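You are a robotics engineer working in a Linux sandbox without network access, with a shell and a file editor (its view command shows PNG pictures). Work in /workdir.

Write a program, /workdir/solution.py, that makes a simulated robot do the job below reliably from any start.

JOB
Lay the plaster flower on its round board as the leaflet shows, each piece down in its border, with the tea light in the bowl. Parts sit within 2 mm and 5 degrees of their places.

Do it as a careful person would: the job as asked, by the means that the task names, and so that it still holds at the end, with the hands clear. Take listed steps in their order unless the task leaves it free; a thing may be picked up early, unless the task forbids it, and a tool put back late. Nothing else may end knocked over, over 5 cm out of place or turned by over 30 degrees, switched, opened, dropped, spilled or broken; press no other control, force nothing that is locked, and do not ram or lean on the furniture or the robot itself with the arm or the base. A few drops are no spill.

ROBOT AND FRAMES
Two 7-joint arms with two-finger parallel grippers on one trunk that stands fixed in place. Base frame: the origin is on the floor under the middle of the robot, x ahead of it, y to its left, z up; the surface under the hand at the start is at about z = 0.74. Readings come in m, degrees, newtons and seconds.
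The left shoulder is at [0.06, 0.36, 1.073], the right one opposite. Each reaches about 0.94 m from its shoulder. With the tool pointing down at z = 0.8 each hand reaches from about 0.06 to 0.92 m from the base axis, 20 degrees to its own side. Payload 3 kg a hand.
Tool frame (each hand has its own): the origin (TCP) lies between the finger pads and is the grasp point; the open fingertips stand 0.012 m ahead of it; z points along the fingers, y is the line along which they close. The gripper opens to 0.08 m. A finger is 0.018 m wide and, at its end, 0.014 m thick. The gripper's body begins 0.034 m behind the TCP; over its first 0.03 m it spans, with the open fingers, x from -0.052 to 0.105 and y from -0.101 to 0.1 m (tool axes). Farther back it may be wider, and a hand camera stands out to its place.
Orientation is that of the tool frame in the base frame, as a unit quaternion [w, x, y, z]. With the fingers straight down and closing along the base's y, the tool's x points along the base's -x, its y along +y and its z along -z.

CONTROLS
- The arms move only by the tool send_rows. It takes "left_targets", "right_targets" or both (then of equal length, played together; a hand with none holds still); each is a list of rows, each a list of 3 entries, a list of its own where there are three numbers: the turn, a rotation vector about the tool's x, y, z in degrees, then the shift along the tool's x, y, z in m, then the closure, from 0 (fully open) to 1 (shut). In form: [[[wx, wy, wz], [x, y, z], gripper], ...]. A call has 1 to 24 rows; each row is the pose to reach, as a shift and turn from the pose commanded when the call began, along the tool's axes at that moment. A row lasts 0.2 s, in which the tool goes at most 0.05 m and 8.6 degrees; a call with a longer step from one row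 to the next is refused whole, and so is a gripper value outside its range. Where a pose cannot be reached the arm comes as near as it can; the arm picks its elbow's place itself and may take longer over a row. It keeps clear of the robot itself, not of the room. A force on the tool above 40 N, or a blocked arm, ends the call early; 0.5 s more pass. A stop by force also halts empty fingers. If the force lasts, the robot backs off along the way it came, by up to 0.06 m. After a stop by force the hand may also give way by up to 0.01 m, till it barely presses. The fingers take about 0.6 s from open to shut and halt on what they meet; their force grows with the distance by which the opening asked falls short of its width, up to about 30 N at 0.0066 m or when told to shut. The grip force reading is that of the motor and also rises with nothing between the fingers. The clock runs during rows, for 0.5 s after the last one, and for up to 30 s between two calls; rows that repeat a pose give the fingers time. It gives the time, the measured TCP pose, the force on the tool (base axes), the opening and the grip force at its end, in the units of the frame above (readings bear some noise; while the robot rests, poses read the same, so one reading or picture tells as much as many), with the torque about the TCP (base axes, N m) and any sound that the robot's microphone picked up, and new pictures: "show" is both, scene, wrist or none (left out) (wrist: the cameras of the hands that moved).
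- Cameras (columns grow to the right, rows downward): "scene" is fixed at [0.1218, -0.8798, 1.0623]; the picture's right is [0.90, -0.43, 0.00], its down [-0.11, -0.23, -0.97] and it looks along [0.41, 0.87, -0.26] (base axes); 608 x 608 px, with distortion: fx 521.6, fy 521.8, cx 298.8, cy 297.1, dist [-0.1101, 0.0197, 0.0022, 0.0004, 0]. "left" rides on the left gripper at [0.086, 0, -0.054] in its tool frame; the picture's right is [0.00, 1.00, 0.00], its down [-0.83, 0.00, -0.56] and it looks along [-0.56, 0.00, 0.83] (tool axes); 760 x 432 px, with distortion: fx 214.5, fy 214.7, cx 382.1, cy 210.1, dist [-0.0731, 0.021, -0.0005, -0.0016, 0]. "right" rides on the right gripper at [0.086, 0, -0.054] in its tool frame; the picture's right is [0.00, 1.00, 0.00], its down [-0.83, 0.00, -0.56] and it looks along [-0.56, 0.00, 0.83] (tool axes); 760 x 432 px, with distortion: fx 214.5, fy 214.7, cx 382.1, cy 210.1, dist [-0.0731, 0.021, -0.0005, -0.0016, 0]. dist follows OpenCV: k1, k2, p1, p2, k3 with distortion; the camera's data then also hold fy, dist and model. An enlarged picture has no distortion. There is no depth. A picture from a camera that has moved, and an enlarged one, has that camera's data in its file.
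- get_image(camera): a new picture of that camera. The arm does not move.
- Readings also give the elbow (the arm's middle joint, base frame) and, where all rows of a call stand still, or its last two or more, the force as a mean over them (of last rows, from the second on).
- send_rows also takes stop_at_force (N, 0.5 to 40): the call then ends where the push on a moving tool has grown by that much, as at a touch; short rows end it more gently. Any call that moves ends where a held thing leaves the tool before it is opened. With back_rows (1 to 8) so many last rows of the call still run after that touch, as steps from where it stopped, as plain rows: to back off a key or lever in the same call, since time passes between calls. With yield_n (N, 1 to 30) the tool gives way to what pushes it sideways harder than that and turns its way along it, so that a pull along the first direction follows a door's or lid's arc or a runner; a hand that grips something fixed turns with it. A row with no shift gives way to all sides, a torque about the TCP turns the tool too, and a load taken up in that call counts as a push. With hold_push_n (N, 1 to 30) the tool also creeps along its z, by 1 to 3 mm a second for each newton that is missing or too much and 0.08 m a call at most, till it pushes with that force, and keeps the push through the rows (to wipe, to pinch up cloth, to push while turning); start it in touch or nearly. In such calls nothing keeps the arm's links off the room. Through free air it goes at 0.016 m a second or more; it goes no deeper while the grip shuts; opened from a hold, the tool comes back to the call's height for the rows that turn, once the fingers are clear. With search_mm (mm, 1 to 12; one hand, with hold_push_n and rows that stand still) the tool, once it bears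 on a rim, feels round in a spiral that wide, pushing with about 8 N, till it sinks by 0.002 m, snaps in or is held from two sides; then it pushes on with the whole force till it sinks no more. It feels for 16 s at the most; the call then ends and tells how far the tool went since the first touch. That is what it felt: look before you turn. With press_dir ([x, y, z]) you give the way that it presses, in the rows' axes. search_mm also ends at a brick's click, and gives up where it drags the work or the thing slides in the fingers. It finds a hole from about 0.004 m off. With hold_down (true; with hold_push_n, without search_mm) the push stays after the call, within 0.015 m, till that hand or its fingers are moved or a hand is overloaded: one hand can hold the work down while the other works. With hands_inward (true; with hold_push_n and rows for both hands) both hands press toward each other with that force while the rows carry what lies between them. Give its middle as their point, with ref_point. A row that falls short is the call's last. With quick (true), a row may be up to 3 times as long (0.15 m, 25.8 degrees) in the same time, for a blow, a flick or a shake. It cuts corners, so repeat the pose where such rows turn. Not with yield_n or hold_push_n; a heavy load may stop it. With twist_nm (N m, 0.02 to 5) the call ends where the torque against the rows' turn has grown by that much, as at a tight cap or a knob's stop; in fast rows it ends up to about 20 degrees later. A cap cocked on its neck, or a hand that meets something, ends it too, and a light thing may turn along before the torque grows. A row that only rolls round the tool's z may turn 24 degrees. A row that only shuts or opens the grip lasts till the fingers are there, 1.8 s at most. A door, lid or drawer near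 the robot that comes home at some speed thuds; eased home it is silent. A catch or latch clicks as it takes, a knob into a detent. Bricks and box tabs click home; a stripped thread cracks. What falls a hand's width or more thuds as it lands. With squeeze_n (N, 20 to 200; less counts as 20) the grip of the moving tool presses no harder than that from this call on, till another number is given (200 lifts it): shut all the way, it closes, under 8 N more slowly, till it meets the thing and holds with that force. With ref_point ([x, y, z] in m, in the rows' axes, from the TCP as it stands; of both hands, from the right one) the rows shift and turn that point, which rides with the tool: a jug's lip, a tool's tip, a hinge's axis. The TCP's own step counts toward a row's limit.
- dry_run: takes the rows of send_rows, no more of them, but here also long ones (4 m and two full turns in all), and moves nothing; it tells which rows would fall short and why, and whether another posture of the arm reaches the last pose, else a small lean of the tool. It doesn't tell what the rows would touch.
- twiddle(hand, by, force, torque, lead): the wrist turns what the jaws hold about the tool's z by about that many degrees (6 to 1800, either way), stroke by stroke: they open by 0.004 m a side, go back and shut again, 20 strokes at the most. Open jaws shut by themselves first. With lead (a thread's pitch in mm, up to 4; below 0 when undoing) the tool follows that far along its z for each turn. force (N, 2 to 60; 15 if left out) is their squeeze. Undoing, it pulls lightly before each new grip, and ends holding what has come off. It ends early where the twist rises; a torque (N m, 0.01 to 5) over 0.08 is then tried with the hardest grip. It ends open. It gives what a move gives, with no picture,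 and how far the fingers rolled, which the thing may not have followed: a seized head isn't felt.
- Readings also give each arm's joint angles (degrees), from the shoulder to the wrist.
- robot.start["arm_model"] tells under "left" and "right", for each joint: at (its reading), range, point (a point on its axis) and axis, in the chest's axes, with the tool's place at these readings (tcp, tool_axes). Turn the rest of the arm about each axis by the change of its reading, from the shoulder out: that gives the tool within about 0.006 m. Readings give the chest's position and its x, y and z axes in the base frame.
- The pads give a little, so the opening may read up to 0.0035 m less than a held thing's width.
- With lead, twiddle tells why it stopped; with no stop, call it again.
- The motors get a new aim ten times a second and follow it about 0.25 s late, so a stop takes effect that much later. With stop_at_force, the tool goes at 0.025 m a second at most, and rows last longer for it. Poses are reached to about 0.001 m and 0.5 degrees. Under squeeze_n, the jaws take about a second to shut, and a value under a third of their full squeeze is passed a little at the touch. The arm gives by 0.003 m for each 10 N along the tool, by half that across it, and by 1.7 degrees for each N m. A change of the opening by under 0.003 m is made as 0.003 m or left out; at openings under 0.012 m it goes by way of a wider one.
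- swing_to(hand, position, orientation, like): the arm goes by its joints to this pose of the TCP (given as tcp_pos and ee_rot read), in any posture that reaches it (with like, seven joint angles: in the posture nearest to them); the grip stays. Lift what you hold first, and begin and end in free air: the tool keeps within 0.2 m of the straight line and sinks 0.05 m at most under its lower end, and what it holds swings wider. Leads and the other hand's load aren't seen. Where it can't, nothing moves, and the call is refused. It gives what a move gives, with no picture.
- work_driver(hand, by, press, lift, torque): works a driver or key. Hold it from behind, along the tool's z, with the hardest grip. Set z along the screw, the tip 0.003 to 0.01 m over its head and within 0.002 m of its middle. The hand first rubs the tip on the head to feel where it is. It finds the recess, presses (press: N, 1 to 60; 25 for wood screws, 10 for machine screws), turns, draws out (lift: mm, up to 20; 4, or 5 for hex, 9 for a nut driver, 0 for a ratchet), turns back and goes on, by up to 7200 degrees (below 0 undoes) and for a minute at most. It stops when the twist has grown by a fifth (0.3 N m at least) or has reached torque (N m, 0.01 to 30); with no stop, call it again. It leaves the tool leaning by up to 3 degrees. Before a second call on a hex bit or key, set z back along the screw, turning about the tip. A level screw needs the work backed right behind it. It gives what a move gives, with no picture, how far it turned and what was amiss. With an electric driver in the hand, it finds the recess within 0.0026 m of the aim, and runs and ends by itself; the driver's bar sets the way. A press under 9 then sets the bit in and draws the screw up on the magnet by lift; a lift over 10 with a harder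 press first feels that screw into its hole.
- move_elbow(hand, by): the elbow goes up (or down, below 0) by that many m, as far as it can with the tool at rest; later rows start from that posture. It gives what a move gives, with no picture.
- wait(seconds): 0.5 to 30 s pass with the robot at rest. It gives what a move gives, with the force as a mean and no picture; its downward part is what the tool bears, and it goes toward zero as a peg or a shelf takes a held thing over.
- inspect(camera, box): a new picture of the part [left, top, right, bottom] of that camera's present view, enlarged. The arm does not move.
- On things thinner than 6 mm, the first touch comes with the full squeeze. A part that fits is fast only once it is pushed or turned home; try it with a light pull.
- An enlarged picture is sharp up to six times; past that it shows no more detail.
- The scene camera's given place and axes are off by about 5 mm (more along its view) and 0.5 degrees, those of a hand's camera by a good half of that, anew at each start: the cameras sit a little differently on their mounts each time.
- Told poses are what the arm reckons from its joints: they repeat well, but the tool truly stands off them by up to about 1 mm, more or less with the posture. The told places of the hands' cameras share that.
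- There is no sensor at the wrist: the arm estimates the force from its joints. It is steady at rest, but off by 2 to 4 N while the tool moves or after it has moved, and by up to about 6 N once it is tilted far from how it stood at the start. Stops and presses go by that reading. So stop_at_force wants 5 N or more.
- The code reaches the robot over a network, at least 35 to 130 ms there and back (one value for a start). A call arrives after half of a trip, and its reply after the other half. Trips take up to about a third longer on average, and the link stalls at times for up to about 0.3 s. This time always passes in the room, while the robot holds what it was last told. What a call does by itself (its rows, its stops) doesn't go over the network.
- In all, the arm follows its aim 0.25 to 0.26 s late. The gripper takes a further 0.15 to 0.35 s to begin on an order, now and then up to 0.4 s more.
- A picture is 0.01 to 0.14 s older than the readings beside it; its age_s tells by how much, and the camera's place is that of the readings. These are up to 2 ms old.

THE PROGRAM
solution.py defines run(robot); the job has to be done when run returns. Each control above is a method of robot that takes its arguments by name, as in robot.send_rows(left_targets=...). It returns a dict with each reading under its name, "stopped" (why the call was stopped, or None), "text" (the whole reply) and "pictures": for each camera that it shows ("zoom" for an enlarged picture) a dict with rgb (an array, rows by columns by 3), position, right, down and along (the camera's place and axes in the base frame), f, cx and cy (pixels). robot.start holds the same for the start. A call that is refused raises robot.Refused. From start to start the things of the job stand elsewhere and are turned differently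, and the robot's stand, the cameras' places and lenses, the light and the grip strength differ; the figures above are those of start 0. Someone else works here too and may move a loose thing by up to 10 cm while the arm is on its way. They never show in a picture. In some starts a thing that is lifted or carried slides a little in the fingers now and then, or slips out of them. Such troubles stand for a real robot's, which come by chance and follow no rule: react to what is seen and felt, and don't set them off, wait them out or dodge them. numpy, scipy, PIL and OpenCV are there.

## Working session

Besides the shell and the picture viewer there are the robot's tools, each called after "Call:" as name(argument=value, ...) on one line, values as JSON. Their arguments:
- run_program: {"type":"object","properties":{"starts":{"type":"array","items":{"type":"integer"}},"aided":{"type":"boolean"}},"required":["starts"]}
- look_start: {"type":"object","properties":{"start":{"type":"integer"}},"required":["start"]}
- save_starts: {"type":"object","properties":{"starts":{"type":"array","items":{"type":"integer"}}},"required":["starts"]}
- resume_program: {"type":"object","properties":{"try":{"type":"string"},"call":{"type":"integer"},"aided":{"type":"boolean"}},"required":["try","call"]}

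Start 0 reads:
time: 0.0
left_tcp_pos: [0.5215, 0.1925, 1.0635]
left_ee_rot: [-0.001, 0.002, 1.0, 0.001]
left_ft_force: [0.0, 0.0, 0.0]
left_torque: [0.0, 0.0, 0.0]
left_opening: 0.0799
left_gripper_force: 0.0
left_joint angles: [14.9, -9.2, 4.9, 130.2, 0.9, 59.0, 19.1]
left_elbow: [0.0881, 0.3449, 1.3979]
right_tcp_pos: [0.5046, -0.1952, 1.0115]
right_ee_rot: [0.0, 0.0, 1.0, 0.0]
right_ft_force: [0.0, 0.0, 0.0]
right_torque: [0.0, 0.0, 0.0]
right_opening: 0.0799
right_gripper_force: 0.1
right_joint angles: [14.7, -8.2, 5.6, 137.4, 1.0, 50.8, 19.6]
right_elbow: [0.0931, -0.343, 1.3979]
chest position: [-0.0001, 0.0001, 1.0729]
chest axes: [[1.0, -0.0002, 0.0], [0.0002, 1.0, 0.0], [0.0, 0.0, 1.0]]
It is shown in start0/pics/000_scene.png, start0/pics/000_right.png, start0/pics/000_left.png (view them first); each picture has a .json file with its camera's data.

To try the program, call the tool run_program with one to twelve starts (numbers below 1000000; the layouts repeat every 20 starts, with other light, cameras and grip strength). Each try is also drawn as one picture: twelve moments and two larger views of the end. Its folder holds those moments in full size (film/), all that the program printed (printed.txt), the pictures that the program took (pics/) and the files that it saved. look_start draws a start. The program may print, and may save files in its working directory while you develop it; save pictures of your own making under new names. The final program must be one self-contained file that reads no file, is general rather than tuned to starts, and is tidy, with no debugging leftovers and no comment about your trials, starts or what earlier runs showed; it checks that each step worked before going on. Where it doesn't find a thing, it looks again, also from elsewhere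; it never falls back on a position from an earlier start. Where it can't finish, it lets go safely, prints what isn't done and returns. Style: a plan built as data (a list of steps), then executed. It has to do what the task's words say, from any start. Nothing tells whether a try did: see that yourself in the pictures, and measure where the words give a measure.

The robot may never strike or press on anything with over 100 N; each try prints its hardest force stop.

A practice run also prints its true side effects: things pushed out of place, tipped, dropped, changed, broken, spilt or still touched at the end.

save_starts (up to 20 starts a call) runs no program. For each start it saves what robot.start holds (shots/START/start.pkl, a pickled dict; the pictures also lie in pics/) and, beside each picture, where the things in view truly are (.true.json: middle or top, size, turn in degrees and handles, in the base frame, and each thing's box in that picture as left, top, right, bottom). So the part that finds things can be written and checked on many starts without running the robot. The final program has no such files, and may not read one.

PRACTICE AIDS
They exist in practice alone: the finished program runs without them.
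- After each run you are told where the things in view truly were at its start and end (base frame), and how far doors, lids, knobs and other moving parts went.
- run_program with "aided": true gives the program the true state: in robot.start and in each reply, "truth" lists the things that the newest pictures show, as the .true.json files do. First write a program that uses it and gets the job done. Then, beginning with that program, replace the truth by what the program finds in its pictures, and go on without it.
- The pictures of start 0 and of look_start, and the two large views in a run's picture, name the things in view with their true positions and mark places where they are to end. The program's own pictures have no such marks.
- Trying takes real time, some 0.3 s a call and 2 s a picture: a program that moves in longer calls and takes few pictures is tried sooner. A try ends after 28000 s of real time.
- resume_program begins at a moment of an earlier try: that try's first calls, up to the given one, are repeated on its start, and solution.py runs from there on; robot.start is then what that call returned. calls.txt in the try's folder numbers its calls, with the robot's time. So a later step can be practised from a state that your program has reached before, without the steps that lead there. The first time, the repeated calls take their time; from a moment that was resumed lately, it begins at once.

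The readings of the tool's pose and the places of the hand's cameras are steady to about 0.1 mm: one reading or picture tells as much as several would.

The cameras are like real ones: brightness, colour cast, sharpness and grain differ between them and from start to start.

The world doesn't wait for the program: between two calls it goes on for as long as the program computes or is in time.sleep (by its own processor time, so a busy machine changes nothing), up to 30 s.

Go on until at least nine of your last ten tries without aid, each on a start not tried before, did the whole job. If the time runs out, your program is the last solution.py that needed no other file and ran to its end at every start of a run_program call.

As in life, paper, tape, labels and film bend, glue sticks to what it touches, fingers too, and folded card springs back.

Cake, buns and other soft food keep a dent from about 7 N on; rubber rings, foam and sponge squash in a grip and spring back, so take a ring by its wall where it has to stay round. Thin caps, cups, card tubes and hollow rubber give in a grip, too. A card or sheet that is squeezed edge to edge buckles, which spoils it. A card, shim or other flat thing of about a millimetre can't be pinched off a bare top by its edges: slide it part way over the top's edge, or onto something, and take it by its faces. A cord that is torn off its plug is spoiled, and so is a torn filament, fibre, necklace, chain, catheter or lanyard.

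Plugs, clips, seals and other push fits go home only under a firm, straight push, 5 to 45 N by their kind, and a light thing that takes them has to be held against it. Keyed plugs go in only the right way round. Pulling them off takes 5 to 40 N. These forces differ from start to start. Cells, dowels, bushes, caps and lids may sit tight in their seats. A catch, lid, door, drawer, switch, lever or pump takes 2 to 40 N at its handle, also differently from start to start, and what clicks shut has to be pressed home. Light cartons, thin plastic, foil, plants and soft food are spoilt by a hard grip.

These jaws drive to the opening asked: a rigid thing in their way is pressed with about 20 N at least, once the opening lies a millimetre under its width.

```bash
cd /workdir; ls -laR . | head -50; for f in start0/pics/*.json; do echo $f; cat $f; echo; done; nproc; free -g; python3 -c "import cv2, scipy, numpy; print(cv2.__version__, scipy.__version__, numpy.__version__)"; pip list 2>/dev/null
```

```text
.:
total 16
drwxr-xr-x  4 agent agent 4096 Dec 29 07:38 .
drwxr-xr-x 22 root  root  4096 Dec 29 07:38 ..
drwxr-xr-x  2 agent agent 4096 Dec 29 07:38 pics
drwxr-xr-x  3 agent agent 4096 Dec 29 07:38 start0

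./pics:
total 8
drwxr-xr-x 2 agent agent 4096 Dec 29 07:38 .
drwxr-xr-x 4 agent agent 4096 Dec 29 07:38 ..

./start0:
total 12
drwxr-xr-x 3 agent agent 4096 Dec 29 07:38 .
drwxr-xr-x 4 agent agent 4096 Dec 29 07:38 ..
drwxr-xr-x 2 agent agent 4096 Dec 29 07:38 pics

./start0/pics:
total 1364
drwxr-xr-x 2 agent agent   4096 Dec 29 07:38 .
drwxr-xr-x 3 agent agent   4096 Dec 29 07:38 ..
-rw-r--r-- 1 agent agent    273 Jan  1  1970 000_left.json
-rw-r--r-- 1 agent agent 422978 Jan  1  1970 000_left.png
-rw-r--r-- 1 agent agent    274 Jan  1  1970 000_right.json
-rw-r--r-- 1 agent agent 432678 Jan  1  1970 000_right.png
-rw-r--r-- 1 agent agent    277 Jan  1  1970 000_scene.json
-rw-r--r-- 1 agent agent 513852 Jan  1  1970 000_scene.png
start0/pics/000_left.json
{"position": [0.4348, 0.1928, 1.1172], "right": [0.0047, 1.0, 0.0015], "down": [0.8278, -0.0047, 0.561], "along": [0.561, -0.0013, -0.8278], "f": 214.5, "cx": 382.1, "cy": 210.1, "fy": 214.7, "dist": [-0.0731, 0.021, -0.0005, -0.0016, 0], "model": "radial", "age_s": 0.022}
start0/pics/000_right.json
{"position": [0.4172, -0.1966, 1.0652], "right": [0.0012, 1.0, 0.0003], "down": [0.827, -0.0013, 0.5621], "along": [0.5621, -0.0005, -0.827], "f": 214.5, "cx": 382.1, "cy": 210.1, "fy": 214.7, "dist": [-0.0731, 0.021, -0.0005, -0.0016, 0], "model": "radial", "age_s": 0.042}
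start0/pics/000_scene.json
{"position": [0.1218, -0.8798, 1.0623], "right": [0.9034, -0.4289, 0.0], "down": [-0.1095, -0.2306, -0.9669], "along": [0.4146, 0.8734, -0.2553], "f": 521.6, "cx": 298.8, "cy": 297.1, "fy": 521.8, "dist": [-0.1101, 0.0197, 0.0022, 0.0004, 0], "model": "radial", "age_s": 0.119}
2
               total        used        free      shared  buff/cache   available
Mem:               3           0           3           0           0           3
Swap:              0           0           0
4.12.0 1.16.1 2.3.5
```

View /workdir/start0/pics/000_scene.png

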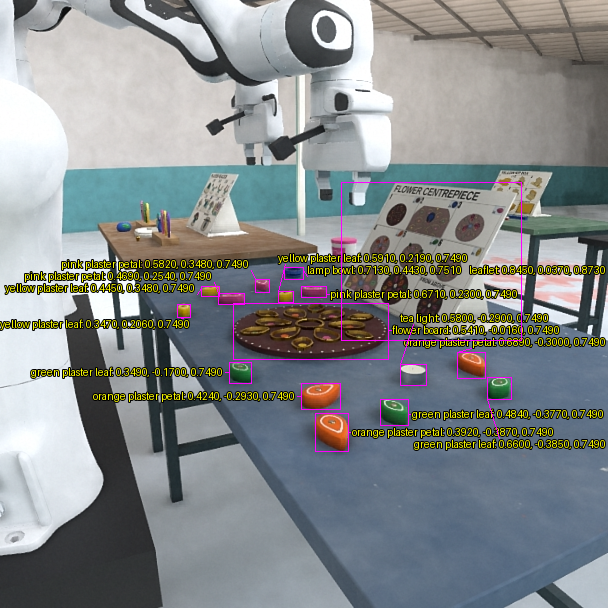

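View /workdir/start0/pics/000_right.png

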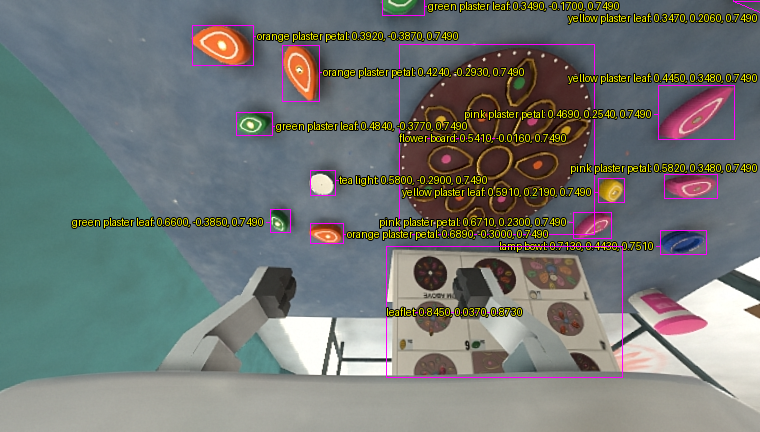

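View /workdir/start0/pics/000_left.png

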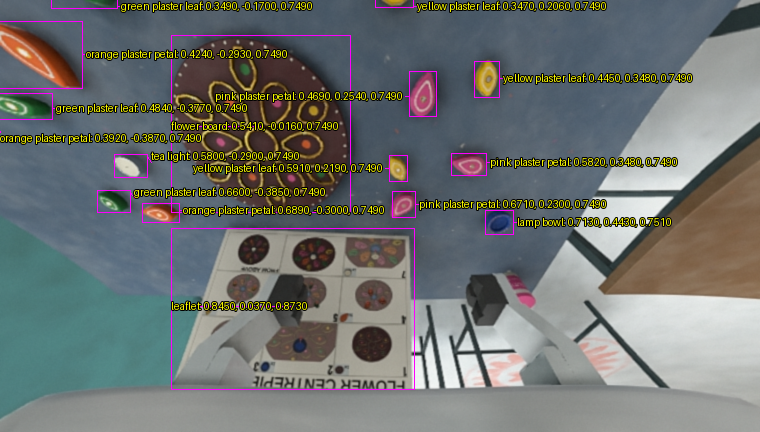

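Call:
save_starts(starts=[0,1,2,3,4,5,6,7,8,9,10,11,12,13,14,15,16,17,18,19])

```text
shots/0: start.pkl, pics/000_scene.true.json, pics/000_right.true.json, pics/000_left.true.json
shots/1: start.pkl, pics/000_scene.true.json, pics/000_right.true.json, pics/000_left.true.json
shots/2: start.pkl, pics/000_scene.true.json, pics/000_right.true.json, pics/000_left.true.json
shots/3: start.pkl, pics/000_scene.true.json, pics/000_right.true.json, pics/000_left.true.json
shots/4: start.pkl, pics/000_scene.true.json, pics/000_right.true.json, pics/000_left.true.json
shots/5: start.pkl, pics/000_scene.true.json, pics/000_right.true.json, pics/000_left.true.json
shots/6: start.pkl, pics/000_scene.true.json, pics/000_right.true.json, pics/000_left.true.json
shots/7: start.pkl, pics/000_scene.true.json, pics/000_right.true.json, pics/000_left.true.json
shots/8: start.pkl, pics/000_scene.true.json, pics/000_right.true.json, pics/000_left.true.json
shots/9: start.pkl, pics/000_scene.true.json, pics/000_right.true.json, pics/000_left.true.json
shots/10: start.pkl, pics/000_scene.true.json, pics/000_right.true.json, pics/000_left.true.json
shots/11: start.pkl, pics/000_scene.true.json, pics/000_right.true.json, pics/000_left.true.json
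shots/12: start.pkl, pics/000_scene.true.json, pics/000_right.true.json, pics/000_left.true.json
shots/13: start.pkl, pics/000_scene.true.json, pics/000_right.true.json, pics/000_left.true.json
shots/14: start.pkl, pics/000_scene.true.json, pics/000_right.true.json, pics/000_left.true.json
shots/15: start.pkl, pics/000_scene.true.json, pics/000_right.true.json, pics/000_left.true.json
shots/16: start.pkl, pics/000_scene.true.json, pics/000_right.true.json, pics/000_left.true.json
shots/17: start.pkl, pics/000_scene.true.json, pics/000_right.true.json, pics/000_left.true.json
shots/18: start.pkl, pics/000_scene.true.json, pics/000_right.true.json, pics/000_left.true.json
shots/19: start.pkl, pics/000_scene.true.json, pics/000_right.true.json, pics/000_left.true.json
```

```bash
cd /workdir; ls -R shots/0; cat shots/0/pics/000_scene.true.json; echo; python3 -c "
import pickle
d=pickle.load(open('shots/0/start.pkl','rb'))
for k,v in d.items():
    if k=='pictures':
        for c,p in v.items(): print(c,{a:(b.shape if hasattr(b,'shape') and b.ndim>1 else b) for a,b in p.items()})
    else: print(k,repr(v))
"
```

```text
shots/0:
pics
start.pkl

shots/0/pics:
000_left.json
000_left.png
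000_left.true.json
000_right.json
000_right.png
000_right.true.json
000_scene.json
000_scene.png
000_scene.true.json
{"time_s": 0.0, "things": [{"name": "flower board", "centre": [0.541, -0.016, 0.749], "size": [0.296, 0.296, 0.018], "yaw": -93.0, "tilt": 0, "foot_top_z": [0.74, 0.758], "box": [233, 303, 388, 359]}, {"name": "pink plaster petal", "centre": [0.469, 0.254, 0.749], "size": [0.062, 0.038, 0.018], "yaw": -9.0, "tilt": 0, "foot_top_z": [0.74, 0.758], "box": [218, 293, 244, 304]}, {"name": "orange plaster petal", "centre": [0.689, -0.3, 0.749], "size": [0.062, 0.038, 0.018], "yaw": 77.0, "tilt": 0, "foot_top_z": [0.74, 0.758], "box": [457, 352, 485, 378]}, {"name": "pink plaster petal", "centre": [0.582, 0.348, 0.749], "size": [0.062, 0.038, 0.018], "yaw": 80.0, "tilt": 0, "foot_top_z": [0.74, 0.758], "box": [255, 279, 269, 292]}, {"name": "orange plaster petal", "centre": [0.424, -0.293, 0.749], "size": [0.062, 0.038, 0.018], "yaw": -168.0, "tilt": 0, "foot_top_z": [0.74, 0.758], "box": [301, 383, 340, 409]}, {"name": "pink plaster petal", "centre": [0.671, 0.23, 0.749], "size": [0.062, 0.038, 0.018], "yaw": 142.0, "tilt": 0, "foot_top_z": [0.74, 0.758], "box": [301, 286, 326, 297]}, {"name": "orange plaster petal", "centre": [0.392, -0.387, 0.749], "size": [0.062, 0.038, 0.018], "yaw": 83.0, "tilt": 0, "foot_top_z": [0.74, 0.758], "box": [315, 413, 348, 451]}, {"name": "green plaster leaf", "centre": [0.349, -0.17, 0.749], "size": [0.046, 0.029, 0.018], "yaw": 109.0, "tilt": 0, "foot_top_z": [0.74, 0.758], "box": [229, 362, 251, 383]}, {"name": "yellow plaster leaf", "centre": [0.347, 0.206, 0.749], "size": [0.046, 0.029, 0.018], "yaw": 80.0, "tilt": 0, "foot_top_z": [0.74, 0.758], "box": [177, 304, 190, 317]}, {"name": "green plaster leaf", "centre": [0.484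, -0.377, 0.749], "size": [0.046, 0.029, 0.018], "yaw": -82.0, "tilt": 0, "foot_top_z": [0.74, 0.758], "box": [380, 399, 408, 425]}, {"name": "yellow plaster leaf", "centre": [0.591, 0.219, 0.749], "size": [0.046, 0.029, 0.018], "yaw": 29.0, "tilt": 0, "foot_top_z": [0.74, 0.758], "box": [278, 291, 293, 302]}, {"name": "green plaster leaf", "centre": [0.66, -0.385, 0.749], "size": [0.046, 0.029, 0.018], "yaw": 17.0, "tilt": 0, "foot_top_z": [0.74, 0.758], "box": [487, 377, 511, 399]}, {"name": "yellow plaster leaf", "centre": [0.445, 0.348, 0.749], "size": [0.046, 0.029, 0.018], "yaw": -166.0, "tilt": 0, "foot_top_z": [0.74, 0.758], "box": [201, 286, 219, 296]}, {"name": "lamp bowl", "centre": [0.713, 0.443, 0.751], "size": [0.054, 0.054, 0.022], "yaw": 150.0, "tilt": 0, "foot_top_z": [0.74, 0.762], "box": [284, 267, 303, 279]}, {"name": "tea light", "centre": [0.58, -0.29, 0.749], "size": [0.038, 0.038, 0.018], "yaw": 2.0, "tilt": 0, "foot_top_z": [0.74, 0.757], "box": [400, 364, 426, 385]}, {"name": "leaflet", "centre": [0.845, 0.037, 0.873], "size": [0.42, 0.193, 0.265], "yaw": -93.0, "tilt": 0, "foot_top_z": [0.74, 1.005], "box": [341, 182, 521, 340]}]}
stopped None
text 'time: 0.0\nleft_tcp_pos: [0.5215, 0.1925, 1.0635]\nleft_ee_rot: [-0.001, 0.002, 1.0, 0.001]\nleft_ft_force: [0.0, 0.0, 0.0]\nleft_torque: [0.0, 0.0, 0.0]\nleft_opening: 0.0799\nleft_gripper_force: 0.0\nleft_joint angles: [14.9, -9.2, 4.9, 130.2, 0.9, 59.0, 19.1]\nleft_elbow: [0.0881, 0.3449, 1.3979]\nright_tcp_pos: [0.5046, -0.1952, 1.0115]\nright_ee_rot: [0.0, 0.0, 1.0, 0.0]\nright_ft_force: [0.0, 0.0, 0.0]\nright_torque: [0.0, 0.0, 0.0]\nright_opening: 0.0799\nright_gripper_force: 0.1\nright_joint angles: [14.7, -8.2, 5.6, 137.4, 1.0, 50.8, 19.6]\nright_elbow: [0.0931, -0.343, 1.3979]\nchest position: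 [-0.0001, 0.0001, 1.0729]\nchest axes: [[1.0, -0.0002, 0.0], [0.0002, 1.0, 0.0], [0.0, 0.0, 1.0]]'
time 0.0
left_tcp_pos [0.5215, 0.1925, 1.0635]
left_ee_rot [-0.001, 0.002, 1.0, 0.001]
left_ft_force [0.0, 0.0, 0.0]
left_torque [0.0, 0.0, 0.0]
left_opening 0.0799
left_gripper_force 0.0
left_joint angles [14.9, -9.2, 4.9, 130.2, 0.9, 59.0, 19.1]
left_elbow [0.0881, 0.3449, 1.3979]
right_tcp_pos [0.5046, -0.1952, 1.0115]
right_ee_rot [0.0, 0.0, 1.0, 0.0]
right_ft_force [0.0, 0.0, 0.0]
right_torque [0.0, 0.0, 0.0]
right_opening 0.0799
right_gripper_force 0.1
right_joint angles [14.7, -8.2, 5.6, 137.4, 1.0, 50.8, 19.6]
right_elbow [0.0931, -0.343, 1.3979]
chest position [-0.0001, 0.0001, 1.0729]
chest axes [[1.0, -0.0002, 0.0], [0.0002, 1.0, 0.0], [0.0, 0.0, 1.0]]
scene {'position': array([ 0.1218, -0.8798,  1.0623]), 'right': array([ 0.9034, -0.4289,  0.    ]), 'down': array([-0.1095, -0.2306, -0.9669]), 'along': array([ 0.4146,  0.8734, -0.2553]), 'f': 521.6, 'cx': 298.8, 'cy': 297.1, 'fy': 521.8, 'dist': array([-0.1101,  0.0197,  0.0022,  0.0004,  0.    ]), 'model': 'radial', 'age_s': 0.119, 'rgb': (608, 608, 3)}
right {'position': array([ 0.4172, -0.1966,  1.0652]), 'right': array([1.2e-03, 1.0e+00, 3.0e-04]), 'down': array([ 0.827 , -0.0013,  0.5621]), 'along': array([ 5.621e-01, -5.000e-04, -8.270e-01]), 'f': 214.5, 'cx': 382.1, 'cy': 210.1, 'fy': 214.7, 'dist': array([-0.0731,  0.021 , -0.0005, -0.0016,  0.    ]), 'model': 'radial', 'age_s': 0.042, 'rgb': (432, 760, 3)}
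left {'position': array([0.4348, 0.1928, 1.1172]), 'right': array([0.0047, 1.    , 0.0015]), 'down': array([ 0.8278, -0.0047,  0.561 ]), 'along': array([ 0.561 , -0.0013, -0.8278]), 'f': 214.5, 'cx': 382.1, 'cy': 210.1, 'fy': 214.7, 'dist': array([-0.0731,  0.021 , -0.0005, -0.0016,  0.    ]), 'model': 'radial', 'age_s': 0.022, 'rgb': (432, 760, 3)}
arm_model {'left': {'at': [14.86, -9.18, 4.92, 130.22, 0.87, 59.0, 19.07], 'range': [[-164.0, 164.0], [-99.0, 99.0], [-164.0, 164.0], [6.0, 174.0], [-164.0, 164.0], [-33.0, 179.0], [-209.0, 119.0]], 'point': [[0.06, 0.36, 0.0], [0.06, 0.36, 0.0], [0.0113, 0.3729, 0.312], [0.0879, 0.3453, 0.3251], [0.4382, 0.2215, 0.1975], [0.4382, 0.2215, 0.1975], [0.5211, 0.1926, 0.0904]], 'axis': [[0.0, 0.0, -1.0], [0.2565, 0.9665, 0.0], [0.1542, -0.0409, -0.9872], [0.3375, 0.9412, 0.0137], [-0.8086, 0.2824, 0.5161], [0.3301, 0.9439, 0.0006], [0.001, -0.001, 1.0]], 'slides': [False, False, False, False, False, False, False], 'tcp': [0.521, 0.1927, -0.0096], 'tool_axes': [[-1.0, 0.0036, 0.001], [0.0036, 1.0, 0.001], [-0.001, 0.001, -1.0]]}, 'right': {'at': [14.72, -8.25, 5.55, 137.41, 1.03, 50.79, 19.57], 'range': [[-164.0, 164.0], [-99.0, 99.0], [-164.0, 164.0], [6.0, 174.0], [-164.0, 164.0], [-33.0, 179.0], [-209.0, 119.0]], 'point': [[0.06, -0.36, 0.0], [0.06, -0.36, 0.0], [0.0162, -0.3715, 0.3127], [0.0927, -0.3431, 0.3245], [0.4217, -0.2246, 0.1457], [0.4217, -0.2246, 0.1457], [0.5047, -0.1951, 0.0387]], 'axis': [[0.0, 0.0, 1.0], [-0.2542, 0.9672, 0.0], [-0.1387, -0.0365, 0.9897], [-0.3456, 0.9383, -0.0139], [0.7301, 0.2596, -0.6321], [-0.3349, 0.9422, 0.0], [0.0001, 0.0001, -1.0]], 'slides': [False, False, False, False, False, False, False], 'tcp': [0.5047, -0.1951, -0.0613], 'tool_axes': [[-1.0, 0.0, -0.0001], [0.0, 1.0, 0.0001], [0.0001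, 0.0001, -1.0]]}}
```

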